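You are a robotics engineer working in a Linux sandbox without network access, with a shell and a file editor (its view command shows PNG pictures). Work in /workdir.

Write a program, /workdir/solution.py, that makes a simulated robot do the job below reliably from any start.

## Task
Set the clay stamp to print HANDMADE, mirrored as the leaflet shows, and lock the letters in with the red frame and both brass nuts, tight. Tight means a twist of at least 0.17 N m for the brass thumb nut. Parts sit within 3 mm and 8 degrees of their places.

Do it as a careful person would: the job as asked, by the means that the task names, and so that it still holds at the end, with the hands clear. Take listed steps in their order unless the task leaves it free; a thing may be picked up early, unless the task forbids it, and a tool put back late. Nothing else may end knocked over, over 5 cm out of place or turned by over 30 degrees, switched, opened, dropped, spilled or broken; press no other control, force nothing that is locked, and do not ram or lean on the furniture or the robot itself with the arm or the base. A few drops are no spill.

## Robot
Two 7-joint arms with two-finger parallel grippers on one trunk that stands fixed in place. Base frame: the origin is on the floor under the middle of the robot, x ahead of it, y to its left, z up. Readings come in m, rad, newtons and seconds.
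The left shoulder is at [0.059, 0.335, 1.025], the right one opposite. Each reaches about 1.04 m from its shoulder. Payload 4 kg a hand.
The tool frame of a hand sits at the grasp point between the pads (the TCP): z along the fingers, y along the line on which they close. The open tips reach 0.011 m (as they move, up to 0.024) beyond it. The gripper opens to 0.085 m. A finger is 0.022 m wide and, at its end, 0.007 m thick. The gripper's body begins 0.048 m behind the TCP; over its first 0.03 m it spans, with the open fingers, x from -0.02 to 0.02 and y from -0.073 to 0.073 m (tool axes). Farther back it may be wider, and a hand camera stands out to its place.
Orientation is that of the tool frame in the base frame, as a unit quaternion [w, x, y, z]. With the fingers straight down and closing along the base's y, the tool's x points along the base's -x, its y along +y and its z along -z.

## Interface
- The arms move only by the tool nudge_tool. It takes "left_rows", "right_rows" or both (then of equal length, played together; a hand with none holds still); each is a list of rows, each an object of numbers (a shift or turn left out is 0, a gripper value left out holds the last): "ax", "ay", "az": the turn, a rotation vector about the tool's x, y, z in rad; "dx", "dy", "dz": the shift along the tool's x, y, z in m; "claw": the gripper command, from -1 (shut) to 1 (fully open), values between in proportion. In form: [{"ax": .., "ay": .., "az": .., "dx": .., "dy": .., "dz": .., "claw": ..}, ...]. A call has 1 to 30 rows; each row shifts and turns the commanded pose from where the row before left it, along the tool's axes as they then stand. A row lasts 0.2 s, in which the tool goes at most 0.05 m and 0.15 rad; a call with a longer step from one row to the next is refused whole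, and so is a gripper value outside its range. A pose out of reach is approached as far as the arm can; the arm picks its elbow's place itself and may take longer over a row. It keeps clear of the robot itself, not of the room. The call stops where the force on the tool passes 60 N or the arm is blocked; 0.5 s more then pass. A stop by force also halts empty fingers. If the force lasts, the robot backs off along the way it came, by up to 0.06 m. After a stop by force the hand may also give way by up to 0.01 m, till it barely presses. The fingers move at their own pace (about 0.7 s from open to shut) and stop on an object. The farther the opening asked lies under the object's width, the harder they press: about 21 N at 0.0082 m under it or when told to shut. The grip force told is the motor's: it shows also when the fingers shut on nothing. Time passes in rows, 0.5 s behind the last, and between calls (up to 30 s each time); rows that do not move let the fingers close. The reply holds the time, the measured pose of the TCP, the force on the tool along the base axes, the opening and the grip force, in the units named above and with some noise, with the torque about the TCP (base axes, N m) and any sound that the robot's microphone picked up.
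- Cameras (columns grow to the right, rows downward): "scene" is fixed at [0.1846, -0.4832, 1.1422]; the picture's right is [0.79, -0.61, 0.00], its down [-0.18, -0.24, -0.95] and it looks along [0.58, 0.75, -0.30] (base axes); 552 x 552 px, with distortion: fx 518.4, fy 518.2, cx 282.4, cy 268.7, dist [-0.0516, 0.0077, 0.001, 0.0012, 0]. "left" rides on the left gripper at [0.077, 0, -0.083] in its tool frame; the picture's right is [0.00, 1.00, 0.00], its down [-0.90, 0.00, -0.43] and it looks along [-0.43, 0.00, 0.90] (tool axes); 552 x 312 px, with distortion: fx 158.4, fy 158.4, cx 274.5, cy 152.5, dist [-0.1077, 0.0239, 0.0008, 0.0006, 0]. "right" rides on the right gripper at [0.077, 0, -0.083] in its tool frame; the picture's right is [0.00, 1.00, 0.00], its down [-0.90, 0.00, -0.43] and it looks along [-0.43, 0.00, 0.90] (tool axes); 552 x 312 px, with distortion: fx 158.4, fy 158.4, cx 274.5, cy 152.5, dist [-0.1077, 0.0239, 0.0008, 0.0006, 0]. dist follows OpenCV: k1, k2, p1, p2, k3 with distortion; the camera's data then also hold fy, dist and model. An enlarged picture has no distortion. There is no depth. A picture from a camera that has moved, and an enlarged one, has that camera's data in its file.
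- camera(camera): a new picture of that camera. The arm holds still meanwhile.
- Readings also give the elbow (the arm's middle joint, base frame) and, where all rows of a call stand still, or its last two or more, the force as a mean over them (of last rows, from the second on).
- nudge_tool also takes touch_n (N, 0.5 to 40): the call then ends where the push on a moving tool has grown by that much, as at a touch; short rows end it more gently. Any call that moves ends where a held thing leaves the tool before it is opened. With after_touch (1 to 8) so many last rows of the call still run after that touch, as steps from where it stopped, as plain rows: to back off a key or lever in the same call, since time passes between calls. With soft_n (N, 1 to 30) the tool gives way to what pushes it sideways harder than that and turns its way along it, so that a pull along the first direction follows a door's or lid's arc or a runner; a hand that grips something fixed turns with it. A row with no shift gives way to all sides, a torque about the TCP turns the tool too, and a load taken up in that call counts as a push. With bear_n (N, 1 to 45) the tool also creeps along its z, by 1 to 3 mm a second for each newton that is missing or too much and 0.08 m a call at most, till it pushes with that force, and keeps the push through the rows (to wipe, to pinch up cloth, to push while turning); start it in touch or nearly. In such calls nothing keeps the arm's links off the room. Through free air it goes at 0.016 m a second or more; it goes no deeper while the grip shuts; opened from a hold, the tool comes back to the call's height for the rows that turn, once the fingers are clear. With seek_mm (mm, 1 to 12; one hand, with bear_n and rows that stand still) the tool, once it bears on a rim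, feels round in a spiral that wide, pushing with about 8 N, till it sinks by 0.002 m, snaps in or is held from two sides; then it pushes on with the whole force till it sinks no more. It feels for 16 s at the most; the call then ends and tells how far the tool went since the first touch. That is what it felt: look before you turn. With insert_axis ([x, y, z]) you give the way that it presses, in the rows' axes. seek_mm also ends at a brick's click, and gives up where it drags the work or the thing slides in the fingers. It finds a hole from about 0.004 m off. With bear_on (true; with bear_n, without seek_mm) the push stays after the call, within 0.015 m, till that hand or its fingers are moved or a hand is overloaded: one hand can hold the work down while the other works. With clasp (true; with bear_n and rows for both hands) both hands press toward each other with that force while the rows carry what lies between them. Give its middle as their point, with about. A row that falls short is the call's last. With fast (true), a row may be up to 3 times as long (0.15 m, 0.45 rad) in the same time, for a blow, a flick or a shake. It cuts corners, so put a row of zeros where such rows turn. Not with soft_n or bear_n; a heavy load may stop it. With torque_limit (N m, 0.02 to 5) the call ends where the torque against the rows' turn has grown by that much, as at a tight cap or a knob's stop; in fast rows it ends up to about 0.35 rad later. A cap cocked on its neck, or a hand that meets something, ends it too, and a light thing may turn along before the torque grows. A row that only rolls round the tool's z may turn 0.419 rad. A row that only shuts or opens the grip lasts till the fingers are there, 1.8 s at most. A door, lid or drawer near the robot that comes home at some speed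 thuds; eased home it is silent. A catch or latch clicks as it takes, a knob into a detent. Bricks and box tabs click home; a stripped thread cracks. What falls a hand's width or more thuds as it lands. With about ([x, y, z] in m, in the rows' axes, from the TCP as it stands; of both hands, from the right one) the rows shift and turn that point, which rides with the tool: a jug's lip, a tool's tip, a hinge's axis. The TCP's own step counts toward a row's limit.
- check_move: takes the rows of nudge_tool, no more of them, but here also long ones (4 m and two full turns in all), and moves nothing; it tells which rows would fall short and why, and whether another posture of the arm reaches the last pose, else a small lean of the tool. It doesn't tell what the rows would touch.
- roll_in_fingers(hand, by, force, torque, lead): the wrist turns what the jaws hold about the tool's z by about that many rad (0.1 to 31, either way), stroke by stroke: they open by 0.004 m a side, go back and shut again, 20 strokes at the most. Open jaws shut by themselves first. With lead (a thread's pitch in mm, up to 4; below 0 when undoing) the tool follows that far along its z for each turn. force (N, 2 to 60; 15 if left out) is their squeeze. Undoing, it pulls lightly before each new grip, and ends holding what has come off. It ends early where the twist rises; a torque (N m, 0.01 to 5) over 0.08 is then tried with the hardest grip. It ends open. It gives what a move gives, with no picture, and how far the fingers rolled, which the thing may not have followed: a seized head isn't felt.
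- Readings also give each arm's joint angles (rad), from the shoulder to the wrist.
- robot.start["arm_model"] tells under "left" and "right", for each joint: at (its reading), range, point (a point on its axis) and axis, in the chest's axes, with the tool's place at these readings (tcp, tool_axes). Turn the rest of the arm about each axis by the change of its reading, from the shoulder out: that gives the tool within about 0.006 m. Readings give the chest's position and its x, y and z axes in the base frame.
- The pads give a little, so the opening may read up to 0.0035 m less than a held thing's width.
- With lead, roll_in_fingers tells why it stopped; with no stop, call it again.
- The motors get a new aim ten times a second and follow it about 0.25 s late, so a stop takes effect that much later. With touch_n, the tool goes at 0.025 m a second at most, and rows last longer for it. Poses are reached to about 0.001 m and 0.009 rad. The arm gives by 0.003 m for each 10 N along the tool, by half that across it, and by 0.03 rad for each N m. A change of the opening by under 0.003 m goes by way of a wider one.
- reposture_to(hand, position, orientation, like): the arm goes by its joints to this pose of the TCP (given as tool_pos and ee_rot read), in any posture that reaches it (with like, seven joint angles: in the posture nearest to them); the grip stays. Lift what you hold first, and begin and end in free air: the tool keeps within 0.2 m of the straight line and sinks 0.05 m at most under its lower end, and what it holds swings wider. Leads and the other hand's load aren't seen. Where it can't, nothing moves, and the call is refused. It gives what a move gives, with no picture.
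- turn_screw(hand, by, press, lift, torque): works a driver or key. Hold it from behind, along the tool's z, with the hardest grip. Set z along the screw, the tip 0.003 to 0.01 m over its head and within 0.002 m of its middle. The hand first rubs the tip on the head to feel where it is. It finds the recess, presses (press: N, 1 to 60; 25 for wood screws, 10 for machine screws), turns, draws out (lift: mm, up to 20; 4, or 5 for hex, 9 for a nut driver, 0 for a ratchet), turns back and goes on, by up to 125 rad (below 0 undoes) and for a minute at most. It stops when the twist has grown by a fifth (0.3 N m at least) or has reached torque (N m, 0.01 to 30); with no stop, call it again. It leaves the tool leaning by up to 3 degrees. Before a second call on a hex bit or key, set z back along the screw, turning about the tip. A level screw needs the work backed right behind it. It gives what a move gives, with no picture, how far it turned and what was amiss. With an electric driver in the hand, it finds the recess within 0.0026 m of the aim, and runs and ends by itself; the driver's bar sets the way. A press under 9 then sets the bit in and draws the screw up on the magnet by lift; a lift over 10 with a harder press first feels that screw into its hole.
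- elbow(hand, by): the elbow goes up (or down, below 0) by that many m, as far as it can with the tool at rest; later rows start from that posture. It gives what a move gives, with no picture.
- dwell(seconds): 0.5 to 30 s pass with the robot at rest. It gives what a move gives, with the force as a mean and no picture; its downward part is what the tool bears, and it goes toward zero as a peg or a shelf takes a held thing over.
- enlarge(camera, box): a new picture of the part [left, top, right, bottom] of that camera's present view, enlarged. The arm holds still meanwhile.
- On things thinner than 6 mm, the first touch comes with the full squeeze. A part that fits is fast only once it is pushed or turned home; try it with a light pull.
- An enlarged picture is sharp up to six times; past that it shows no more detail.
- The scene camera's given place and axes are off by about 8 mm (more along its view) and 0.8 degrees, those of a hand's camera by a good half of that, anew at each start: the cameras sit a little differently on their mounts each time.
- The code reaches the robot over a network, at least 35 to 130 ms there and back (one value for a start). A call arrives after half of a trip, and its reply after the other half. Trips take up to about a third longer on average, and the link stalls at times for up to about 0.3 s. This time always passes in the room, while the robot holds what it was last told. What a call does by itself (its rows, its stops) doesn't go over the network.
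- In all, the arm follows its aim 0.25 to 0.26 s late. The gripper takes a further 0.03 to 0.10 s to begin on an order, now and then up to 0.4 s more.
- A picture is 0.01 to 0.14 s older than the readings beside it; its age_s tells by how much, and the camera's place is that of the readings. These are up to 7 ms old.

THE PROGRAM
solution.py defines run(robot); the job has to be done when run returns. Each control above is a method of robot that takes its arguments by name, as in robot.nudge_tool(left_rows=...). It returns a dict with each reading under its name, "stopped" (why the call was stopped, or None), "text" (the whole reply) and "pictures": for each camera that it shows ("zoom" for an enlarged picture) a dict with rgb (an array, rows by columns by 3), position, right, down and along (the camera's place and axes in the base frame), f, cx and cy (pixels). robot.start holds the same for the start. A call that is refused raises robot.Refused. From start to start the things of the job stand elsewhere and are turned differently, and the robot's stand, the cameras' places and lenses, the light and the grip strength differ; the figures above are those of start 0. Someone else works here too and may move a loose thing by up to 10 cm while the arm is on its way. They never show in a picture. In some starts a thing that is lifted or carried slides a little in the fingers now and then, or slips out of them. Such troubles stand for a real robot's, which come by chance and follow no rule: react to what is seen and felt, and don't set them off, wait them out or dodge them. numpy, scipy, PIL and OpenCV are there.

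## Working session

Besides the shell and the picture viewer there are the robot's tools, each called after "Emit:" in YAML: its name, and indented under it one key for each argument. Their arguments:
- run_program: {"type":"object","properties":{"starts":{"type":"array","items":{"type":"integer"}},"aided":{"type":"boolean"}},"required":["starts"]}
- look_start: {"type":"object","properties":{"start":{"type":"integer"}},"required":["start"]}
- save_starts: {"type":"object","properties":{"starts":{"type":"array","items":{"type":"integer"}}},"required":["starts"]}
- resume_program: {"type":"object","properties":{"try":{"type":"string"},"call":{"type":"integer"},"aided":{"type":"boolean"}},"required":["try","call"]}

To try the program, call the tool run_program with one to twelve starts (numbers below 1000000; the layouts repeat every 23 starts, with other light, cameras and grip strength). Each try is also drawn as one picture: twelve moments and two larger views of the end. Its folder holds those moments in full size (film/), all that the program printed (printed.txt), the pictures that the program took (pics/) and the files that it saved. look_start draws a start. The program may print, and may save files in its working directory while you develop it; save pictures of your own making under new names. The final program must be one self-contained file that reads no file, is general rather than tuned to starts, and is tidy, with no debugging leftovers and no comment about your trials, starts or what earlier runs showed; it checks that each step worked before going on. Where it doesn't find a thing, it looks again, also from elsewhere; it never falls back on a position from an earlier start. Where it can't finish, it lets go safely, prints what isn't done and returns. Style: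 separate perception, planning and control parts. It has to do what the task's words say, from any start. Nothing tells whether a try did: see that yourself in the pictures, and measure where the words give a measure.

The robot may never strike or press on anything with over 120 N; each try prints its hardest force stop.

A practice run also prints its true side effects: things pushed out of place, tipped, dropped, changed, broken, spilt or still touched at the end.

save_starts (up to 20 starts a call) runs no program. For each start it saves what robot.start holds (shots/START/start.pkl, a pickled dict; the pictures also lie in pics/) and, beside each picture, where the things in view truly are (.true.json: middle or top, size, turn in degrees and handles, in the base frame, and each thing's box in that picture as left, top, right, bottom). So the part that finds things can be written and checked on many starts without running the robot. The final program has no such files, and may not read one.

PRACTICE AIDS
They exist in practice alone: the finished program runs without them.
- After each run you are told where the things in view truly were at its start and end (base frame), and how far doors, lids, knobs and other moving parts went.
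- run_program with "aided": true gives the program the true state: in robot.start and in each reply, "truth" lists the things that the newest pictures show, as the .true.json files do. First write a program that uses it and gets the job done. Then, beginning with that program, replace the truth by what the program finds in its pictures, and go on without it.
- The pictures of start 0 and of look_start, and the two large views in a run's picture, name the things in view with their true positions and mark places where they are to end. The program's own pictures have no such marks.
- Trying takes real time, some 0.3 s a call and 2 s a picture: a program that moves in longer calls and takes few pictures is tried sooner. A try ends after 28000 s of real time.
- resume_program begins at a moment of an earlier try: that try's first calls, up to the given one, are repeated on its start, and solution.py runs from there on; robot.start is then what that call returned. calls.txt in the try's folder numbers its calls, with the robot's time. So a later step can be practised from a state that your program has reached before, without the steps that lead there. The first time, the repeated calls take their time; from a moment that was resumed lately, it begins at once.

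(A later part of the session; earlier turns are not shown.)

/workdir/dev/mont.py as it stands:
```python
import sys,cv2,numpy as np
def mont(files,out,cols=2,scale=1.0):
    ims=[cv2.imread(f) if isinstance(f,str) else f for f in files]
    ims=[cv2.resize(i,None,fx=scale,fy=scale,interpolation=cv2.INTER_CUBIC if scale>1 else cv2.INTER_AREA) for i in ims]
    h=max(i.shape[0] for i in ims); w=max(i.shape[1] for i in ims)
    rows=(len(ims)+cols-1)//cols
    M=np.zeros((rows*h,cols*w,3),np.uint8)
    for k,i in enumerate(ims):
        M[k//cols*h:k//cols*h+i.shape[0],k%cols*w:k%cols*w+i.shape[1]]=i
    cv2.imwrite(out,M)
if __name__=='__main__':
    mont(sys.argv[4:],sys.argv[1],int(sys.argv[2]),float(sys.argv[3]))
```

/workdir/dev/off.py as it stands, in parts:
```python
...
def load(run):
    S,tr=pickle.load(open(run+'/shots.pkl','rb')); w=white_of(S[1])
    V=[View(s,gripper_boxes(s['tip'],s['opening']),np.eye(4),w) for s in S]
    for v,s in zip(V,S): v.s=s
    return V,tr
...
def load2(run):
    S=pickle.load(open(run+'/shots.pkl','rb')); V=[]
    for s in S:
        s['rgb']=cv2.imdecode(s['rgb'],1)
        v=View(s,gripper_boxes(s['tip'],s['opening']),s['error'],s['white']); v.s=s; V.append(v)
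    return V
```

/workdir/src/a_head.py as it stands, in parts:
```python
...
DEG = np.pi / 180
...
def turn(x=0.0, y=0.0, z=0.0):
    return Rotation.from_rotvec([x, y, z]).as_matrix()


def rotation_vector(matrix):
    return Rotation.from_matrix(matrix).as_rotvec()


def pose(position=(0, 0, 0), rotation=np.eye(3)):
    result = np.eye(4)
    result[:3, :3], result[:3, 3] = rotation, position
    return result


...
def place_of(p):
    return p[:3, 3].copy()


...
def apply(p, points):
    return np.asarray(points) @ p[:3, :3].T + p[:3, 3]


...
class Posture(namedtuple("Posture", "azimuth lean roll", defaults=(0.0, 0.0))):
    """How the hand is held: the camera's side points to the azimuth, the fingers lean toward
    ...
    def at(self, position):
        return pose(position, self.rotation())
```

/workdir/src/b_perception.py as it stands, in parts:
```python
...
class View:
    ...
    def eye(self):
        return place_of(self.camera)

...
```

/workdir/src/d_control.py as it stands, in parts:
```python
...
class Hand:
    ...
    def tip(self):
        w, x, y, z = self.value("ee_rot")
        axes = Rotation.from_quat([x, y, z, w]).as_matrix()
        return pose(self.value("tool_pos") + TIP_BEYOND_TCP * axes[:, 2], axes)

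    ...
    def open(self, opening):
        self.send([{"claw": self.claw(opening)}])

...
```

Emit:
run_program:
  starts: [1,2,5,6,7,8]

```text
start 1: the program ran to its end; ended at 129 s after 89 calls; force stops 0; side effects: bs a5 is still touched; picture: runs/018_start1/film.png
truly, at the start (base frame, m): type holder middle [0.733, 0.132, 0.755], turned -92.0 degrees; letter h block middle [0.556, 0.05, 0.76], turned -86.0 degrees; letter a block middle [0.555, 0.1, 0.76], turned -93.0 degrees; letter n block middle [0.615, 0.151, 0.76], turned -87.0 degrees; letter d block middle [0.557, -0.05, 0.76], turned 95.0 degrees; letter m block middle [0.616, 0.001, 0.76], turned -91.0 degrees; letter a block middle [0.617, -0.049, 0.76], turned -84.0 degrees; letter d block middle [0.615, 0.101, 0.76], turned 88.0 degrees; letter e block middle [0.556, 0.0, 0.76], turned -92.0 degrees; clamp frame middle [0.868, 0.088, 0.756], turned -94.0 degrees; brass thumb nut middle [0.649, 0.255, 0.746], turned -114.0 degrees; brass thumb nut middle [0.747, -0.063, 0.746], turned -74.0 degrees; letter t block middle [0.555, 0.15, 0.76], turned -94.0 degrees; brush carton middle [0.64, -0.218, 0.749], turned -2.0 degrees; letter k block middle [0.616, 0.051, 0.76], turned -85.0 degrees; type tray middle [0.586, 0.05, 0.745], turned -89.0 degrees
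truly, at the end (base frame, m): type holder middle [0.729, 0.131, 0.755], turned -93.0 degrees; letter h block middle [0.726, 0.064, 0.763], turned -93.0 degrees; letter a block middle [0.555, 0.1, 0.76], turned -93.0 degrees; letter n block middle [0.615, 0.151, 0.76], turned -87.0 degrees; letter d block middle [0.557, -0.05, 0.76], turned 95.0 degrees; letter m block middle [0.616, 0.001, 0.76], turned -91.0 degrees; letter a block middle [0.727, 0.084, 0.763], turned -95.0 degrees; letter d block middle [0.615, 0.101, 0.76], turned 88.0 degrees; letter e block middle [0.556, 0.0, 0.76], turned -92.0 degrees; clamp frame middle [0.868, 0.088, 0.756], turned -94.0 degrees; brass thumb nut middle [0.649, 0.255, 0.746], turned -114.0 degrees; brass thumb nut middle [0.747, -0.063, 0.746], turned -74.0 degrees; letter k block middle [0.616, 0.051, 0.76], turned -85.0 degrees; frame rest middle [0.868, 0.088, 0.747], turned -94.0 degrees; type tray middle [0.586, 0.05, 0.745], turned -89.0 degrees; letter t block middle [0.555, 0.15, 0.76], turned -94.0 degrees
  tuck [0.381  0.4685 1.253 ] [0.3483 0.3095 1.3294]
mount [ 0.7  1.6  1.   6.7  1.4 -6.2] table 0.74 NAEMHKAD
  hold [0.06 0.  ] 0.98 0.0201
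  pocket [-0.8 -0.3] 0.99 1.0 40 0.03
  slide [0.01 0.  ] 0.98 0.0201
  slide [0.01 0.01] 0.98 0.0201
  down [-0.   0.3 -6.1]
  end [-0.   0.3 -6.1]
  holder [0.4 0.1] 1.0 50
  sits [-0.36  0.38] 0.5 1.0
letter 1 (H): done at 92 s
  hold [-0.1  -0.02] 0.87 0.0198
  pocket [-0.2  0.1] 0.96 1.0 40 0.0
  slide [0.15 0.67] 0.78 0.0198
  slide [ 0.01 -0.01] 0.78 0.0198
  down [0.1 0.8 1.4]
ution.py", line 1225, in run
    job.attempt(f"letter {index + 1} ({letter})", job.set_letter, index)
    ~~~~~~~~~~~^^^^^^^^^^^^^^^^^^^^^^^^^^^^^^^^^^^^^^^^^^^^^^^^^^^^^^^^^
  File "solution.py", line 1249, in _att2
    return _att(self,name,*a)
  File "solution.py", line 1209, in attempt
    step(*arguments)
    ~~~~^^^^^^^^^^^^
  File "solution.py", line 1190, in set_letter
    self.insert_block(index)
    ~~~~~~~~~~~~~~~~~^^^^^^^
  File "solution.py", line 1183, in insert_block
    if hand.position[2] > level[2, 3] - POCKET_SIZE[2] and not hand.seek():
                                                               ~~~~~~~~~^^
  File "solution.py", line 991, in seek
    print("  seek", self.reading["stopped"][29:75], self.reading.get("the left tool went since the first touch"))  # DEV
                    ~~~~~~~~~~~~~~~~~~~~~~~^^^^^^^
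TypeError: 'NoneType' object is not subscriptable

max elbow y 0.4685 max jump 0.196

start 2: the program ran to its end; ended at 312 s after 245 calls; force stops 0; side effects: none; picture: runs/018_start2/film.png
truly, at the start (base frame, m): type holder middle [0.724, 0.092, 0.755], turned -89.0 degrees; letter h block middle [0.576, 0.132, 0.76], turned -87.0 degrees; letter a block middle [0.576, 0.182, 0.76], turned -94.0 degrees; letter n block middle [0.637, 0.232, 0.76], turned -88.0 degrees; letter d block middle [0.576, 0.032, 0.76], turned 94.0 degrees; letter m block middle [0.636, 0.082, 0.76], turned -92.0 degrees; letter a block middle [0.636, 0.032, 0.76], turned -85.0 degrees; letter d block middle [0.636, 0.182, 0.76], turned 87.0 degrees; letter e block middle [0.576, 0.082, 0.76], turned -93.0 degrees; clamp frame middle [0.819, 0.046, 0.756], turned -84.0 degrees; brass thumb nut middle [0.813, 0.222, 0.746], turned -94.0 degrees; brass thumb nut middle [0.742, -0.114, 0.746], turned -90.0 degrees; letter t block middle [0.577, 0.232, 0.76], turned -95.0 degrees; letter k block middle [0.636, 0.132, 0.76], turned -86.0 degrees; type tray middle [0.606, 0.132, 0.745], turned -90.0 degrees; brush carton middle [0.64, -0.218, 0.749], turned -2.0 degrees
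truly, at the end (base frame, m): type holder middle [0.719, 0.092, 0.755], turned -89.0 degrees; letter h block middle [0.721, 0.026, 0.763], turned -89.0 degrees; letter a block middle [0.719, 0.12, 0.763], turned -89.0 degrees; letter n block middle [0.72, 0.063, 0.763], turned -89.0 degrees; letter d block middle [0.72, 0.082, 0.763], turned -89.0 degrees; letter m block middle [0.719, 0.101, 0.763], turned -89.0 degrees; letter a block middle [0.72, 0.044, 0.763], turned -88.0 degrees; letter d block middle [0.718, 0.14, 0.763], turned -89.0 degrees; letter e block middle [0.717, 0.159, 0.763], turned -89.0 degrees; clamp frame middle [0.819, 0.046, 0.756], turned -84.0 degrees; brass thumb nut middle [0.813, 0.222, 0.746], turned -94.0 degrees; brass thumb nut middle [0.742, -0.114, 0.746], turned -90.0 degrees; letter k block middle [0.636, 0.132, 0.76], turned -86.0 degrees; type tray middle [0.606, 0.132, 0.745], turned -90.0 degrees; letter t block middle [0.577, 0.232, 0.76], turned -95.0 degrees; frame rest middle [0.819, 0.046, 0.747], turned -84.0 degrees
  tuck [0.3642 0.5394 1.2298] [0.3556 0.3691 1.3211]
mount [-0.6 -0.1 -1.1 -3.7 -4.2 -7.2] table 0.7397 TNAMEHKDA
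  hold [0.64 0.26] 0.97 0.0201
  pocket [-0.3  0.1] 0.99 1.0 40 0.0
  slide [-0.03  0.03] 0.97 0.0201
  slide [-0.01  0.01] 0.97 0.0201
  down [ 0.2 -0.1 -6.1]
  end [ 0.2 -0.1 -6.1]
  holder [ 0.3 -0.3] 1.0 52
  sits [-0.39  0.26] -0.2 1.0
letter 1 (H): done at 95 s
  hold [-0.03  0.03] 0.93 0.02
  pocket [ 0. -0.] 0.92 1.0 40 0.0
  slide [-0.25  0.5 ] 0.73 0.02
  slide [-0.04  0.05] 0.73 0.02
  down [ 0.3  0.4 -1.4]
  seek  it sank and bears again, or is held from two  [-0.0031, 0.0009, 0.0002]
  end [-0.3 -2.2 -5.8]
  holder [-0.6 -1.9] 0.76 98
  sits [ 0.42 -0.52] 0.5 0.96
letter 2 (A): done at 123 s
  hold [0.68 0.12] 0.97 0.0198
  pocket [ 0.4 -0.5] 0.54 1.0 40 0.0
  slide [-0.02 -0.  ] 0.94 0.0198
  slide [-0.01 -0.01] 0.96 0.0198
  down [ 0.1  0.1 -6.5]
  end [ 0.1  0.1 -6.5]
  holder [-0.1  0.1] 0.84 116
  sits [-0.02 -0.06] -0.2 1.0
letter 3 (N): done at 150 s
  hold [0.1  0.09] 0.94 0.0203
  pocket [0.3 0. ] 0.69 1.0 40 0.0
  slide [-0.3   0.16] 0.96 0.0203
  slide [-0.02  0.02] 0.97 0.0203
  down [ 0.2  0.7 -6.1]
  end [ 0.2  0.7 -6.1]
  holder [-0.4  0.1] 0.92 140
  sits [0.36 0.44] -0.2 0.96
letter 4 (D): done at 186 s
  hold [0.5  0.08] 0.92 0.0199
  pocket [ 0.3 -0. ] 0.57 1.0 40 0.0
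  slide [-0.01  0.04] 0.89 0.0199
  slide [-0. -0.] 0.94 0.0199
  down [ 0.5  0.4 -5.9]
  end [ 0.5  0.4 -5.9]
  holder [-0.1  0.1] 0.91 158
  sits [0.28 0.1 ] -0.7 1.0
letter 5 (M): done at 209 s
  hold [0.21 0.71] 0.76 0.0199
  pocket [-0.1  0.1] 0.52 1.0 40 0.0
  slide [-0.06  0.22] 0.76 0.0199
  slide [ 0.03 -0.09] 0.76 0.0199
  down [ 0.7 -0.  -0.7]
  seek  it sank and bears again, or is held from two  [-0.0035, 0.0014, -0.0002]
  end [ 0.4 -3.2 -5.7]
  holder [ 0.3 -3.8] 0.99 149
  sits [-0.04 -0.18] -1.0 0.98
letter 6 (A): done at 248 s
  hold [-0.15  0.24] 0.94 0.0202
  pocket [-0.2 -0. ] 0.53 1.0 40 0.0
  slide [-0.29  0.07] 0.91 0.0202
  slide [ 0.   -0.01] 0.94 0.0202
  down [ 0.2  0.1 -6.3]
  end [ 0.2  0.1 -6.3]
  holder [ 0.1 -0.1] 0.96 108
  sits [-0.35 -0.06] 0.1 0.96
letter 7 (D): done at 288 s
  hold [0.28 0.25] 0.96 0.0198
  pocket [ 0.  -0.1] 0.68 1.0 40 0.0
  slide [0.   0.01] 0.96 0.0198
  slide [-0.01  0.01] 0.96 0.0198
  down [-0.2  0.  -6.2]
  end [-0.2  0.  -6.2]
  holder [-0.5  0.6] 0.93 93
  sits [ 0.07 -0.59] 1.8 1.0
letter 8 (E): done at 312 s
max elbow y 0.5394 max jump 0.195

start 5: the program ran to its end; ended at 143 s after 128 calls; force stops 0; side effects: none; picture: runs/018_start5/film.png
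truly, at the start (base frame, m): type holder middle [0.749, 0.138, 0.755], turned -94.0 degrees; letter h block middle [0.563, 0.089, 0.76], turned -85.0 degrees; letter a block middle [0.561, 0.139, 0.76], turned -92.0 degrees; letter n block middle [0.619, 0.191, 0.76], turned -86.0 degrees; letter d block middle [0.567, -0.011, 0.76], turned 96.0 degrees; letter m block middle [0.625, 0.041, 0.76], turned -90.0 degrees; letter a block middle [0.627, -0.009, 0.76], turned -83.0 degrees; letter d block middle [0.621, 0.141, 0.76], turned 89.0 degrees; letter e block middle [0.565, 0.039, 0.76], turned -91.0 degrees; clamp frame middle [0.832, 0.082, 0.756], turned -89.0 degrees; brass thumb nut middle [0.636, 0.288, 0.746], turned -82.0 degrees; brass thumb nut middle [0.736, -0.078, 0.746], turned -109.0 degrees; brush carton middle [0.64, -0.218, 0.749], turned -2.0 degrees; letter t block middle [0.559, 0.188, 0.76], turned -93.0 degrees; brown mailer left inner wall middle [0.647, -0.314, 0.741], turned to 0.0 degrees (shut 90.0, open 0.0); brown mailer left front ear middle [0.566, -0.377, 0.741], turned to -0.0 degrees (shut 90.0, open 0.0)
truly, at the end (base frame, m): type holder middle [0.749, 0.138, 0.755], turned -94.0 degrees; letter h block middle [0.563, 0.089, 0.76], turned -85.0 degrees; letter a block middle [0.561, 0.139, 0.76], turned -92.0 degrees; letter n block middle [0.619, 0.191, 0.76], turned -86.0 degrees; letter d block middle [0.567, -0.011, 0.76], turned 96.0 degrees; letter m block middle [0.625, 0.041, 0.76], turned -90.0 degrees; letter a block middle [0.627, -0.009, 0.76], turned -83.0 degrees; letter d block middle [0.621, 0.141, 0.76], turned 89.0 degrees; letter e block middle [0.565, 0.039, 0.76], turned -91.0 degrees; clamp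 frame middle [0.832, 0.082, 0.756], turned -89.0 degrees; brass thumb nut middle [0.636, 0.288, 0.746], turned -82.0 degrees; brass thumb nut middle [0.736, -0.078, 0.746], turned -109.0 degrees; letter k block middle [0.623, 0.091, 0.76], turned -84.0 degrees; type tray middle [0.593, 0.09, 0.745], turned -88.0 degrees; letter t block middle [0.559, 0.188, 0.76], turned -93.0 degrees; frame rest middle [0.832, 0.082, 0.747], turned -89.0 degrees
truly, parts that move: brown mailer left inner wall turns from 90 (shut) to 0 (open) degrees: 0 at the start, 0 to 0 on the way, 0 at the end; brown mailer left front ear turns from 90 (shut) to 0 (open) degrees: -0 at the start, -0 to -0 on the way, -0 at the end
Not done: the holder is nowhere to be seen
max elbow y 0.1367 max jump 0.002

start 6: the program ran to its end; ended at 167 s after 124 calls; force stops 0; side effects: bs n2 is still touched; picture: runs/018_start6/film.png
truly, at the start (base frame, m): type holder middle [0.749, 0.135, 0.755], turned -90.0 degrees; letter h block middle [0.582, 0.104, 0.76], turned -94.0 degrees; letter a block middle [0.588, 0.154, 0.76], turned -101.0 degrees; letter n block middle [0.653, 0.197, 0.76], turned -95.0 degrees; letter d block middle [0.57, 0.005, 0.76], turned 87.0 degrees; letter m block middle [0.635, 0.048, 0.76], turned -99.0 degrees; letter a block middle [0.629, -0.002, 0.76], turned -92.0 degrees; letter d block middle [0.647, 0.147, 0.76], turned 80.0 degrees; letter e block middle [0.576, 0.055, 0.76], turned -100.0 degrees; clamp frame middle [0.836, 0.028, 0.756], turned -98.0 degrees; brass thumb nut middle [0.735, 0.303, 0.746], turned -65.0 degrees; brass thumb nut middle [0.65, -0.108, 0.746], turned -93.0 degrees; brush carton middle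 [0.64, -0.218, 0.749], turned -2.0 degrees; brown mailer left inner wall middle [0.647, -0.314, 0.741], turned to 0.0 degrees (shut 90.0, open 0.0); letter t block middle [0.594, 0.204, 0.76], turned -102.0 degrees; brown mailer left front ear middle [0.566, -0.377, 0.741], turned to -0.0 degrees (shut 90.0, open 0.0)
truly, at the end (base frame, m): type holder middle [0.744, 0.136, 0.755], turned -91.0 degrees; letter h block middle [0.743, 0.069, 0.763], turned -91.0 degrees; letter a block middle [0.588, 0.154, 0.76], turned -101.0 degrees; letter n block middle [0.743, 0.107, 0.763], turned -90.0 degrees; letter d block middle [0.57, 0.005, 0.76], turned 87.0 degrees; letter m block middle [0.635, 0.048, 0.76], turned -99.0 degrees; letter a block middle [0.743, 0.088, 0.763], turned -91.0 degrees; letter d block middle [0.647, 0.147, 0.76], turned 80.0 degrees; letter e block middle [0.576, 0.055, 0.76], turned -100.0 degrees; clamp frame middle [0.836, 0.028, 0.756], turned -98.0 degrees; brass thumb nut middle [0.735, 0.303, 0.746], turned -65.0 degrees; brass thumb nut middle [0.65, -0.108, 0.746], turned -93.0 degrees; letter k block middle [0.641, 0.097, 0.76], turned -93.0 degrees; frame rest middle [0.836, 0.028, 0.747], turned -98.0 degrees; type tray middle [0.611, 0.101, 0.745], turned -97.0 degrees; letter t block middle [0.594, 0.204, 0.76], turned -102.0 degrees
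truly, parts that move: brown mailer left inner wall turns from 90 (shut) to 0 (open) degrees: 0 at the start, 0 to 0 on the way, 0 at the end; brown mailer left front ear turns from 90 (shut) to 0 (open) degrees: -0 at the start, -0 to -0 on the way, -0 at the end
  tuck [0.3775 0.5294 1.2188] [0.3562 0.3444 1.3234]
mount [ -2.2   1.8 -10.5  -2.9   1.    3.3] table 0.74 NTAMEKHDA
  hold [-0.06 -0.01] 0.97 0.0201
  pocket [-0.4 -0.5] 0.98 1.0 40 0.0
  slide [-0.   -0.05] 0.94 0.0201
  slide [-0.   -0.01] 0.94 0.0201
  down [ 0.2 -0.5 -1.1]
  seek  it sank and bears again, or is held from two  [0.0001, 0.0002, -0.0052]
  end [ 0.1  0.1 -6.4]
  holder [0.2 0. ] 1.0 64
  sits [ 0.18 -0.35] -0.3 1.0
letter 1 (H): done at 104 s
  hold [0.06 0.28] 0.82 0.0199
  pocket [-0.4  0. ] 0.92 1.0 40 0.0
  slide [-0.02  0.01] 0.8 0.0199
  slide [-0.01  0.02] 0.76 0.0199
  down [-0.5  0.5 -6.3]
  end [-0.5  0.5 -6.3]
  holder [ 0.1 -0. ] 1.0 131
  sits [-0.32 -0.22] -0.0 1.0
letter 2 (A): done at 130 s
  hold [-0.1  -0.08] 0.91 0.0199
  pocket [-0.2 -0.1] 0.55 1.0 40 0.0
  slide [0.49 0.13] 0.87 0.0199
  slide [ 0. -0.] 0.84 0.0199
  down [-0.   0.1 -1.1]
ution.py", line 1225, in run
    job.attempt(f"letter {index + 1} ({letter})", job.set_letter, index)
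    ~~~~~~~~~~~^^^^^^^^^^^^^^^^^^^^^^^^^^^^^^^^^^^^^^^^^^^^^^^^^^^^^^^^^
  File "solution.py", line 1249, in _att2
    return _att(self,name,*a)
  File "solution.py", line 1209, in attempt
    step(*arguments)
    ~~~~^^^^^^^^^^^^
  File "solution.py", line 1190, in set_letter
    self.insert_block(index)
    ~~~~~~~~~~~~~~~~~^^^^^^^
  File "solution.py", line 1183, in insert_block
    if hand.position[2] > level[2, 3] - POCKET_SIZE[2] and not hand.seek():
                                                               ~~~~~~~~~^^
  File "solution.py", line 991, in seek
    print("  seek", self.reading["stopped"][29:75], self.reading.get("the left tool went since the first touch"))  # DEV
                    ~~~~~~~~~~~~~~~~~~~~~~~^^^^^^^
TypeError: 'NoneType' object is not subscriptable

max elbow y 0.5294 max jump 0.204

start 7: the program ran to its end; ended at 158 s after 114 calls; force stops 0; side effects: bs n2 is still touched; picture: runs/018_start7/film.png
truly, at the start (base frame, m): type holder middle [0.737, 0.103, 0.755], turned -94.0 degrees; letter h block middle [0.571, 0.105, 0.76], turned -89.0 degrees; letter a block middle [0.573, 0.155, 0.76], turned -96.0 degrees; letter n block middle [0.635, 0.203, 0.76], turned -90.0 degrees; letter d block middle [0.568, 0.005, 0.76], turned 92.0 degrees; letter m block middle [0.63, 0.053, 0.76], turned -94.0 degrees; letter a block middle [0.628, 0.003, 0.76], turned -87.0 degrees; letter d block middle [0.633, 0.153, 0.76], turned 85.0 degrees; letter e block middle [0.57, 0.055, 0.76], turned -95.0 degrees; clamp frame middle [0.866, 0.155, 0.756], turned -88.0 degrees; brass thumb nut middle [0.626, 0.31, 0.746], turned -63.0 degrees; brass thumb nut middle [0.687, -0.075, 0.746], turned -69.0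 degrees; letter t block middle [0.575, 0.205, 0.76], turned -97.0 degrees; letter k block middle [0.631, 0.103, 0.76], turned -88.0 degrees; type tray middle [0.601, 0.104, 0.745], turned -92.0 degrees; brush carton middle [0.64, -0.218, 0.749], turned -2.0 degrees
truly, at the end (base frame, m): type holder middle [0.733, 0.104, 0.755], turned -95.0 degrees; letter h block middle [0.727, 0.039, 0.763], turned -95.0 degrees; letter a block middle [0.573, 0.155, 0.76], turned -96.0 degrees; letter n block middle [0.731, 0.076, 0.763], turned -95.0 degrees; letter d block middle [0.568, 0.005, 0.76], turned 92.0 degrees; letter m block middle [0.63, 0.053, 0.76], turned -94.0 degrees; letter a block middle [0.729, 0.057, 0.763], turned -96.0 degrees; letter d block middle [0.633, 0.153, 0.76], turned 85.0 degrees; letter e block middle [0.57, 0.055, 0.76], turned -95.0 degrees; clamp frame middle [0.866, 0.155, 0.756], turned -88.0 degrees; brass thumb nut middle [0.626, 0.31, 0.746], turned -63.0 degrees; brass thumb nut middle [0.687, -0.075, 0.746], turned -69.0 degrees; letter k block middle [0.631, 0.103, 0.76], turned -88.0 degrees; type tray middle [0.601, 0.104, 0.745], turned -92.0 degrees; frame rest middle [0.866, 0.155, 0.747], turned -88.0 degrees; letter t block middle [0.575, 0.205, 0.76], turned -97.0 degrees
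  tuck [0.2488 0.4405 1.386 ] [0.2198 0.374  1.4119]
  tuck [0.3683 0.5134 1.2442] [0.3508 0.3335 1.3316]
mount [-0.1 -3.4  1.9 -4.5  3.9 -6.3] table 0.74 NTAMEKHAD
  hold [ 0.13 -0.14] 1.0 0.0201
  pocket [-0.  -0.3] 0.98 1.0 40 0.0
  slide [-0.   -0.03] 0.98 0.0201
  slide [ 0.   -0.01] 0.95 0.0201
  down [-0.1 -0.3 -6. ]
  end [-0.1 -0.3 -6. ]
  holder [-0.   0.1] 1.0 65
  sits [-0.36 -0.31] 0.0 1.0
letter 1 (H): done at 94 s
  hold [-0.26  0.06] 0.96 0.0203
  pocket [ 0.2 -0. ] 0.97 1.0 40 0.0
  slide [ 0.02 -0.01] 0.91 0.0203
  slide [-0.02 -0.03] 0.93 0.0203
  down [-0.2  0.1 -0.8]
  seek  it sank and bears again, or is held from two  [0.0002, -0.0001, -0.0052]
  end [-0.1  0.  -6.1]
  holder [-0.3 -0.2] 0.83 107
  sits [ 0.24 -0.28] 0.4 0.98
letter 2 (A): done at 119 s
  hold [ 0.38 -0.23] 0.93 0.0199
  pocket [ 0.1 -0.1] 0.55 1.0 40 0.0
  slide [0.   0.01] 0.87 0.0199
  slide [-0.    0.02] 0.89 0.0199
  down [ 0.1  0.2 -1.8]
ution.py", line 1225, in run
    job.attempt(f"letter {index + 1} ({letter})", job.set_letter, index)
    ~~~~~~~~~~~^^^^^^^^^^^^^^^^^^^^^^^^^^^^^^^^^^^^^^^^^^^^^^^^^^^^^^^^^
  File "solution.py", line 1249, in _att2
    return _att(self,name,*a)
  File "solution.py", line 1209, in attempt
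    step(*arguments)
    ~~~~^^^^^^^^^^^^
  File "solution.py", line 1190, in set_letter
    self.insert_block(index)
    ~~~~~~~~~~~~~~~~~^^^^^^^
  File "solution.py", line 1183, in insert_block
    if hand.position[2] > level[2, 3] - POCKET_SIZE[2] and not hand.seek():
                                                               ~~~~~~~~~^^
  File "solution.py", line 991, in seek
    print("  seek", self.reading["stopped"][29:75], self.reading.get("the left tool went since the first touch"))  # DEV
                    ~~~~~~~~~~~~~~~~~~~~~~~^^^^^^^
TypeError: 'NoneType' object is not subscriptable

max elbow y 0.5134 max jump 0.195

start 8: the program ran to its end; ended at 209 s after 171 calls; force stops 0; side effects: none; picture: runs/018_start8/film.png
truly, at the start (base frame, m): type holder middle [0.753, 0.129, 0.755], turned -84.0 degrees; letter h block middle [0.581, 0.125, 0.76], turned -85.0 degrees; letter a block middle [0.579, 0.175, 0.76], turned -92.0 degrees; letter n block middle [0.638, 0.227, 0.76], turned -86.0 degrees; letter d block middle [0.584, 0.025, 0.76], turned 96.0 degrees; letter m block middle [0.642, 0.077, 0.76], turned -90.0 degrees; letter a block middle [0.644, 0.027, 0.76], turned -83.0 degrees; letter d block middle [0.639, 0.177, 0.76], turned 89.0 degrees; letter e block middle [0.582, 0.075, 0.76], turned -91.0 degrees; clamp frame middle [0.837, 0.201, 0.756], turned -91.0 degrees; brass thumb nut middle [0.673, 0.304, 0.746], turned -99.0 degrees; brass thumb nut middle [0.737, -0.082, 0.746], turned -103.0 degrees; letter t block middle [0.578, 0.225, 0.76], turned -93.0 degrees; letter k block middle [0.641, 0.127, 0.76], turned -84.0 degrees; type tray middle [0.611, 0.126, 0.745], turned -88.0 degrees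; brush carton middle [0.64, -0.218, 0.749], turned -2.0 degrees
truly, at the end (base frame, m): type holder middle [0.753, 0.129, 0.755], turned -84.0 degrees; letter h block middle [0.76, 0.064, 0.763], turned -84.0 degrees; letter a block middle [0.579, 0.175, 0.76], turned -92.0 degrees; letter n block middle [0.756, 0.101, 0.763], turned -84.0 degrees; letter d block middle [0.584, 0.025, 0.76], turned 96.0 degrees; letter m block middle [0.642, 0.077, 0.76], turned -90.0 degrees; letter a block middle [0.758, 0.082, 0.763], turned -85.0 degrees; letter d block middle [0.639, 0.177, 0.76], turned 89.0 degrees; letter e block middle [0.582, 0.075, 0.76], turned -91.0 degrees; clamp frame middle [0.837, 0.201, 0.756], turned -91.0 degrees; brass thumb nut middle [0.673, 0.304, 0.746], turned -99.0 degrees; brass thumb nut middle [0.737, -0.082, 0.746], turned -103.0 degrees; letter k block middle [0.641, 0.127, 0.76], turned -84.0 degrees; type tray middle [0.611, 0.126, 0.745], turned -88.0 degrees; letter t block middle [0.578, 0.225, 0.76], turned -93.0 degrees; frame rest middle [0.837, 0.201, 0.747], turned -91.0 degrees
  tuck [0.2877 0.5173 1.3241] [0.1783 0.341  1.43  ]
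  tuck [0.4245 0.4911 1.1602] [0.3443 0.3389 1.3375]
  tuck [0.3614 0.5409 1.2241] [0.3527 0.3759 1.323 ]
  tuck [0.365  0.465  1.2818] [0.3634 0.3879 1.3096]
mount [ 3.8 -6.5 -0.2  2.5  3.2 -2.5] table 0.7399 NDAEMHKAD
  tuck [0.3837 0.4447 1.2711] [0.3295 0.3365 1.3505]
  tuck [0.356  0.4444 1.3037] [0.33   0.3412 1.3481]
  hold [ 0.42 -0.28] 0.98 0.0201
  pocket [0.1 0.2] 0.98 1.0 40 0.0
  slide [-0.    0.02] 1.0 0.0201
  slide [ 0. -0.] 0.98 0.0201
  down [-0.2  0.3 -5.9]
  end [-0.2  0.3 -5.9]
  holder [0.1 0.1] 1.0 63
  sits [-0.5   0.45] -0.2 1.0
letter 1 (H): done at 109 s
  hold [-0.1  -0.23] 0.93 0.0201
  pocket [-0.2 -0.2] 0.98 1.0 40 0.0
  slide [-0.04  0.05] 0.82 0.0201
  slide [-0. -0.] 0.8 0.0201
  down [-0.2 -0.2 -5.9]
  end [-0.2 -0.2 -5.9]
  holder [-0.1 -0.1] 0.84 108
  sits [ 0.1 -0.5] -0.6 0.96
letter 2 (A): done at 135 s
  tuck [0.3786 0.5414 1.2048] [0.381  0.4357 1.2808]
  hold [0.12 0.08] 0.96 0.02
  tuck [0.3961 0.4671 1.2409] [0.3993 0.3947 1.2681]
  pocket [-0.   0.2] 0.54 1.0 40 0.0
  slide [-0.03  0.03] 0.94 0.02
  slide [0. 0.] 0.93 0.02
  down [-0.1  0.1 -6. ]
  end [-0.1  0.1 -6. ]
  holder [ 0.1 -0. ] 0.96 134
  sits [-0.06  0.03] -0.1 1.0
letter 3 (N): done at 162 s
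letter 4 (D): the fingers did not close on the part
letter 4 (D): the fingers did not close on the part
letter 4 (D): the fingers did not close on the part
letter 4 (D): the fingers did not close on the part
Not done: letter 4 (D) failed
max elbow y 0.5414 max jump 0.152
```

```bash
cd /workdir; cat > dev/t8.py <<'E'
from off import *
V=load2('runs/018_start5')
print([(i,v.s['tag'],round(v.s['t'])) for i,v in enumerate(V)])
A=[V[i].s['rgb'][...,::-1] for i in (0,3,11,14,15,16)]
V=load2('runs/018_start8')
print([(i,v.s['tag'],round(v.s['t'])) for i,v in enumerate(V)][-12:])
A+=[V[i].s['rgb'][...,::-1] for i in (-6,-5,-1)]
mont(A,'pics/m1.png',3,0.9)
import pickle
for s in range(32):
    st=pickle.load(open(f'shots/{s}/start.pkl','rb')); print(s,st['left_elbow'],st['left_joint angles'])
E
python3 dev/t8.py; tail -22 runs/018_start8/calls.txt | tr '\n' ';'
```

```text
[(0, 'wide_view', 7), (1, 'calibrate', 11), (2, 'calibrate', 14), (3, 'calibrate', 19), (4, 'calibrate', 22), (5, 'calibrate', 24), (6, 'calibrate', 26), (7, 'calibrate', 28), (8, 'calibrate', 29), (9, 'calibrate', 32), (10, 'calibrate', 35), (11, 'wide_view', 45), (12, 'survey_tray', 50), (13, 'survey_tray', 50), (14, 'wide_view', 54), (15, 'wide_view', 63), (16, 'wide_view', 71), (17, 'wide_view', 80), (18, 'wide_view', 89), (19, 'wide_view', 97), (20, 'wide_view', 105), (21, 'wide_view', 112), (22, 'wide_view', 120), (23, 'wide_view', 128), (24, 'wide_view', 135), (25, 'wide_view', 143)]
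[(26, 'letter_sits', 135), (27, 'inspect_block', 138), (28, 'measure_held', 146), (29, 'look_at_pocket', 152), (30, 'measure_held', 152), (31, 'measure_held', 155), (32, 'letter_sits', 162), (33, 'inspect_block', 167), (34, 'inspect_block', 178), (35, 'wide_view', 188), (36, 'inspect_block', 192), (37, 'inspect_block', 201)]
0 [0.182, 0.3525, 1.4259] [-0.133, 0.309, -0.426, 1.436, 0.127, 1.424, 2.847]
1 [0.2804, 0.4307, 1.3727] [-0.407, 0.616, -0.82, 1.398, 0.452, 1.321, 2.71]
2 [0.2678, 0.4276, 1.3747] [-0.421, 0.588, -0.785, 1.419, 0.419, 1.306, 2.751]
3 [0.2935, 0.5183, 1.3191] [-0.651, 0.81, -1.316, 1.393, 0.778, 1.511, 2.525]
4 [0.2418, 0.4932, 1.3664] [-0.689, 0.634, -1.257, 1.576, 0.611, 1.381, 2.513]
5 [0.2812, 0.1947, 1.3576] [0.583, 0.653, 1.22, 1.459, -0.613, 1.45, -2.501]
6 [0.2041, 0.4364, 1.4052] [-0.583, 0.452, -1.1, 1.501, 0.403, 1.435, 2.611]
7 [0.2488, 0.4405, 1.386] [-0.489, 0.557, -1.059, 1.34, 0.48, 1.511, 2.613]
8 [0.2877, 0.5173, 1.3241] [2.426, -0.792, 1.435, 1.527, 0.792, 1.698, 2.22]
9 [0.218, 0.376, 1.4118] [-0.248, 0.403, -0.658, 1.522, 0.248, 1.3, 2.705]
10 [0.3041, 0.467, 1.3387] [-0.48, 0.744, -1.093, 1.381, 0.656, 1.401, 2.536]
11 [0.2189, 0.3612, 1.4118] [-0.169, 0.405, -0.553, 1.555, 0.22, 1.243, 2.723]
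12 [0.1912, 0.3695, 1.425] [-0.239, 0.34, -0.597, 1.431, 0.19, 1.428, 2.782]
13 [0.2359, 0.4706, 1.3818] [-0.63, 0.581, -1.014, 1.429, 0.494, 1.4, 2.749]
14 [0.2354, 0.4672, 1.3834] [-0.625, 0.567, -1.018, 1.613, 0.503, 1.248, 2.655]
15 [0.2367, 0.5404, 1.3432] [-0.831, 0.723, -1.292, 1.58, 0.705, 1.381, 2.608]
16 [0.2367, 0.2342, 1.394] [0.534, 0.485, 0.909, 1.491, -0.386, 1.354, -2.74]
17 [0.2124, 0.433, 1.4063] [-0.541, 0.463, -1.124, 1.396, 0.415, 1.536, 2.588]
18 [0.2516, 0.476, 1.37] [-0.62, 0.618, -1.018, 1.477, 0.531, 1.342, 2.707]
19 [0.2237, 0.472, 1.3866] [-0.681, 0.543, -1.265, 1.593, 0.525, 1.395, 2.503]
20 [0.2576, 0.5404, 1.33] [2.302, -0.778, 1.365, 1.578, 0.768, 1.709, 2.258]
21 [0.2046, 0.4534, 1.402] [-0.651, 0.476, -1.175, 1.555, 0.443, 1.407, 2.585]
22 [0.2769, 0.5058, 1.3381] [2.419, -0.745, 1.438, 1.466, 0.75, 1.738, 2.269]
23 [0.193, 0.3765, 1.4183] [-0.298, 0.354, -0.641, 1.546, 0.216, 1.312, 2.775]
24 [0.2472, 0.2505, 1.3914] [0.435, 0.494, 0.836, 1.511, -0.374, 1.302, -2.702]
25 [0.1913, 0.42, 1.4166] [-0.559, 0.4, -1.014, 1.478, 0.339, 1.45, 2.683]
26 [0.2662, 0.5381, 1.3262] [2.321, -0.784, 1.381, 1.58, 0.775, 1.698, 2.248]
27 [0.2344, 0.2152, 1.3882] [0.62, 0.511, 1.145, 1.517, -0.468, 1.414, -2.592]
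28 [0.2066, 0.4427, 1.4007] [-0.618, 0.468, -1.14, 1.534, 0.428, 1.414, 2.594]
29 [0.1883, 0.3959, 1.4211] [-0.428, 0.367, -0.845, 1.435, 0.274, 1.461, 2.728]
30 [0.2102, 0.4258, 1.4071] [-0.525, 0.454, -1.031, 1.525, 0.393, 1.386, 2.609]
31 [0.23, 0.2242, 1.3945] [0.611, 0.48, 1.161, 1.51, -0.442, 1.44, -2.576]
150 190.7 s nudge_tool;151 191.5 s nudge_tool;152 191.6 s enlarge;153 192.8 s nudge_tool;154 193.6 s nudge_tool;155 194.4 s nudge_tool;156 195.2 s nudge_tool;157 195.9 s nudge_tool;158 197.1 s nudge_tool;159 198.3 s nudge_tool;160 199.2 s nudge_tool;161 200.0 s nudge_tool;162 200.8 s nudge_tool;163 200.9 s enlarge;164 202.6 s nudge_tool;165 203.4 s nudge_tool;166 204.4 s nudge_tool;167 205.2 s nudge_tool;168 206.0 s nudge_tool;169 207.2 s nudge_tool;170 208.4 s nudge_tool;171 209.2 s nudge_tool;
```

View /workdir/pics/m1.png

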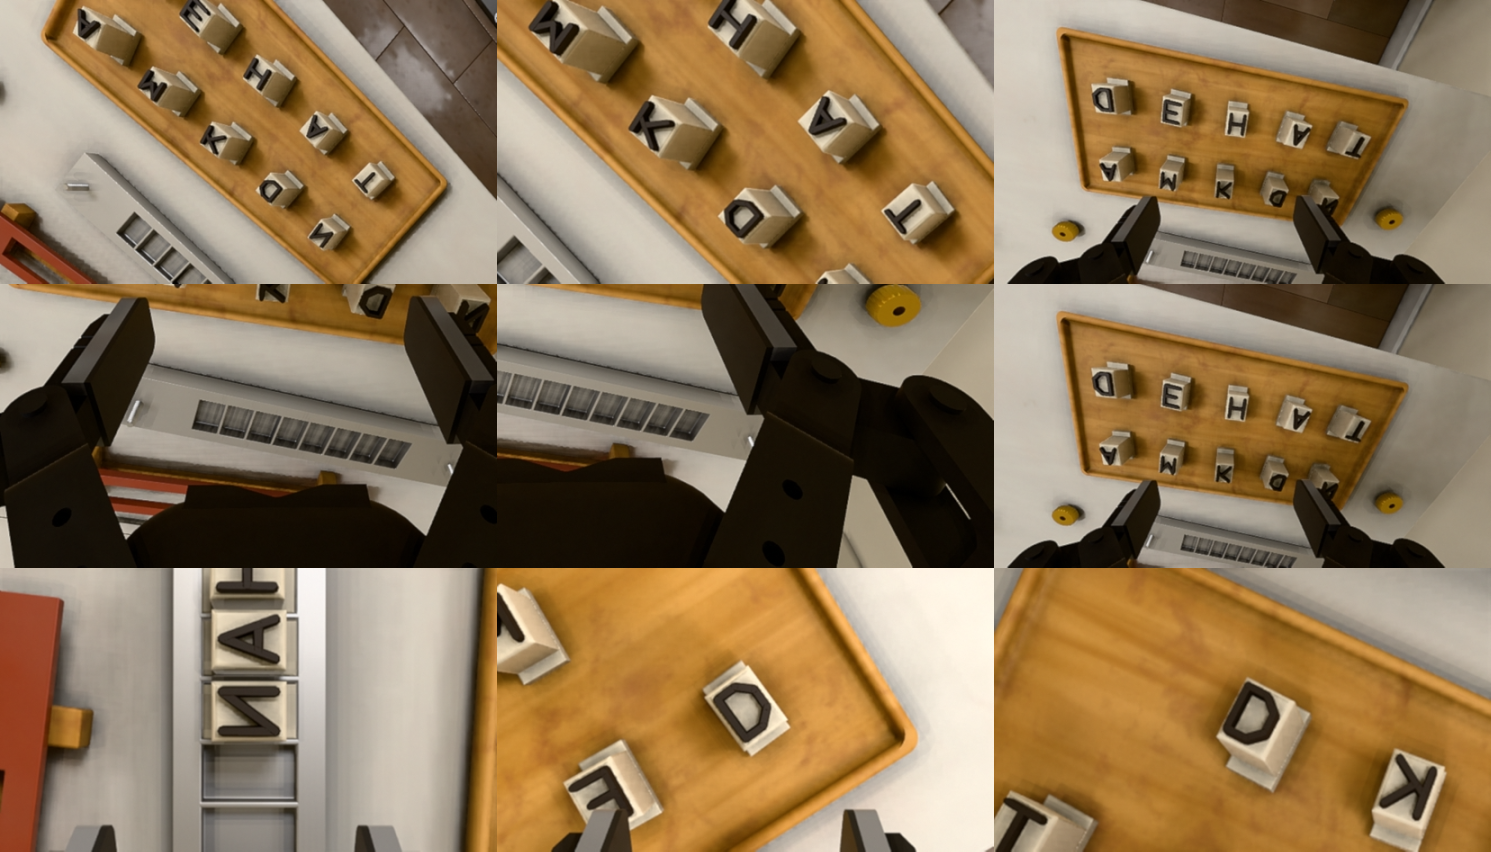

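View /workdir/runs/018_start5/film.png

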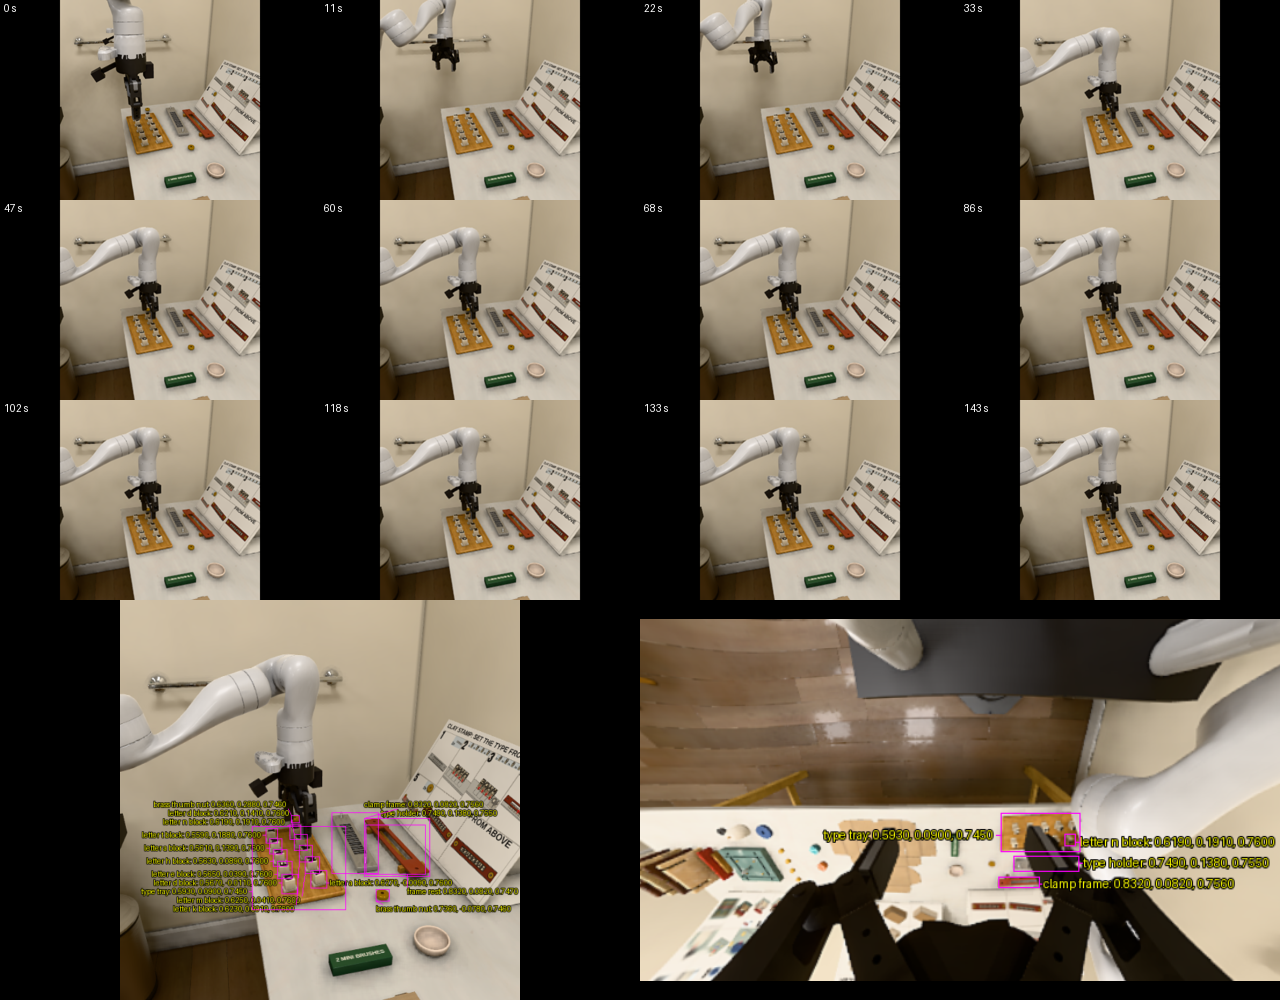

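```bash
cd /workdir; cat > dev/kin.py <<'E'
from off import *
M=pickle.load(open('/workdir/shots/4/start.pkl','rb'))['arm_model']['left']
def fk(q):
    T=np.eye(4); pts=[]
    for p,a,q0,qq in zip(M['point'],M['axis'],M['at'],q):
        p=np.array(p); a=np.array(a)/np.linalg.norm(a); R=turn(*(a*(qq-q0)))
        pts.append(apply(T,p)+[0,0,1.0247])
        T=T@pose(p-R@p,R)
    t=T@pose(M['tcp'],np.array(M['tool_axes']).T); t[2,3]+=1.0247
    return t@pose([0,0,.024]),np.array(pts)
def ik(tip,q0,up=1.0):
    def f(q):
        t,p=fk(q)
        return np.r_[(place_of(t)-place_of(tip))*100,rotation_vector(t[:3,:3]@tip[:3,:3].T)*30,up*q[2]*.3]
    r=least_squares(f,q0); return r.x,np.abs(r.fun[:6]).max()
if __name__=='__main__':
    for P,az,le in [((.40,.28,1.05),-90,0),((.40,.28,1.05),0,0),((.36,.28,1.08),-60,0),((.45,.25,1.0),-60,0),((.58,0,.76),-185,0),((.58,.25,.76),-185,0),((.58,0,.76),100,25),((.63,.25,.76),100,25),((.63,.25,.76),130,25),((.75,0,.76),-90,25),((.7,.32,.76),-90,25),((.6,.1,.76),0,60),((.6,.1,.76),-90,60),((.6,.1,.76),90,60),((.6,.1,.76),0,-30),((.6,.1,.76),-90,-30),((.6,.1,.76),90,-30)]:
        q=np.array([0,.5,0,1.4,0,1.2,0.])
        for t in np.linspace(0,1,8): q,e=ik(Posture(az*t*DEG,le*t*DEG).at(P),q)
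        print(P,az,le,q,round(e,3),fk(q)[1][3])
E
python3 dev/kin.py
```

```text
(0.4, 0.28, 1.05) -90 0 [ 0.14  0.08 -0.    1.68 -0.    1.38  1.43] 0.0 [0.1  0.33 1.44]
(0.4, 0.28, 1.05) 0 0 [ 0.14  0.08  0.    1.68 -0.    1.38 -0.14] 0.0 [0.1  0.33 1.44]
(0.36, 0.28, 1.08) -60 0 [ 0.16 -0.02 -0.    1.69 -0.    1.47  0.89] 0.0 [0.05 0.34 1.45]
(0.45, 0.25, 1.0) -60 0 [ 0.2   0.24  0.    1.65 -0.    1.25  0.85] 0.0 [0.16 0.32 1.43]
(0.58, 0, 0.76) -185 0 [ 0.56  0.98  0.    1.15 -0.    1.01  2.67] 0.0 [0.36 0.15 1.26]
(0.58, 0.25, 0.76) -185 0 [ 0.15  0.81  0.    1.55 -0.    0.79  3.08] 0.0 [0.36 0.29 1.32]
(0.58, 0, 0.76) 100 25 [ 0.71  1.34 -0.    0.42  0.27  1.72 -2.46] 0.0 [0.37 0.07 1.12]
(0.63, 0.25, 0.76) 100 25 [ 0.35  1.06 -0.    1.07  0.39  1.26 -2.26] 0.0 [0.41 0.21 1.23]
(0.63, 0.25, 0.76) 130 25 [ 0.28  1.21  0.    0.73  0.24  1.57 -2.59] 0.0 [0.44 0.23 1.17]
(0.75, 0, 0.76) -90 25 [ 0.27  1.32  0.    0.46 -0.44  1.27  1.42] 0.0 [0.45 0.23 1.13]
(0.7, 0.32, 0.76) -90 25 [-0.2   1.11  0.    0.96 -0.46  1.21  1.97] 0.0 [0.43 0.41 1.21]
(0.6, 0.1, 0.76) 0 60 [ 0.74  1.03 -0.    2.18 -0.71 -1.1  -0.05] 0.0 [0.33 0.09 1.24]
(0.6, 0.1, 0.76) -90 60 [-0.11  1.15  0.    1.46 -1.2   1.18  2.57] 0.0 [0.44 0.38 1.2 ]
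(0.6, 0.1, 0.76) 90 60 [ 0.77  1.7   0.01 -0.    0.82  2.1  -2.14] 0.754 [0.36 0.04 0.97]
(0.6, 0.1, 0.76) 0 -30 [ 0.31  1.54 -0.    0.   -0.18  2.09 -0.36] 0.42 [0.46 0.21 1.04]
(0.6, 0.1, 0.76) -90 -30 [0.63 1.17 0.   0.85 0.42 1.45 0.82] 0.0 [0.38 0.11 1.19]
(0.6, 0.1, 0.76) 90 -30 [ 0.11  0.91  0.    1.49 -0.75  0.82 -1.14] 0.0 [0.39 0.3  1.28]
```

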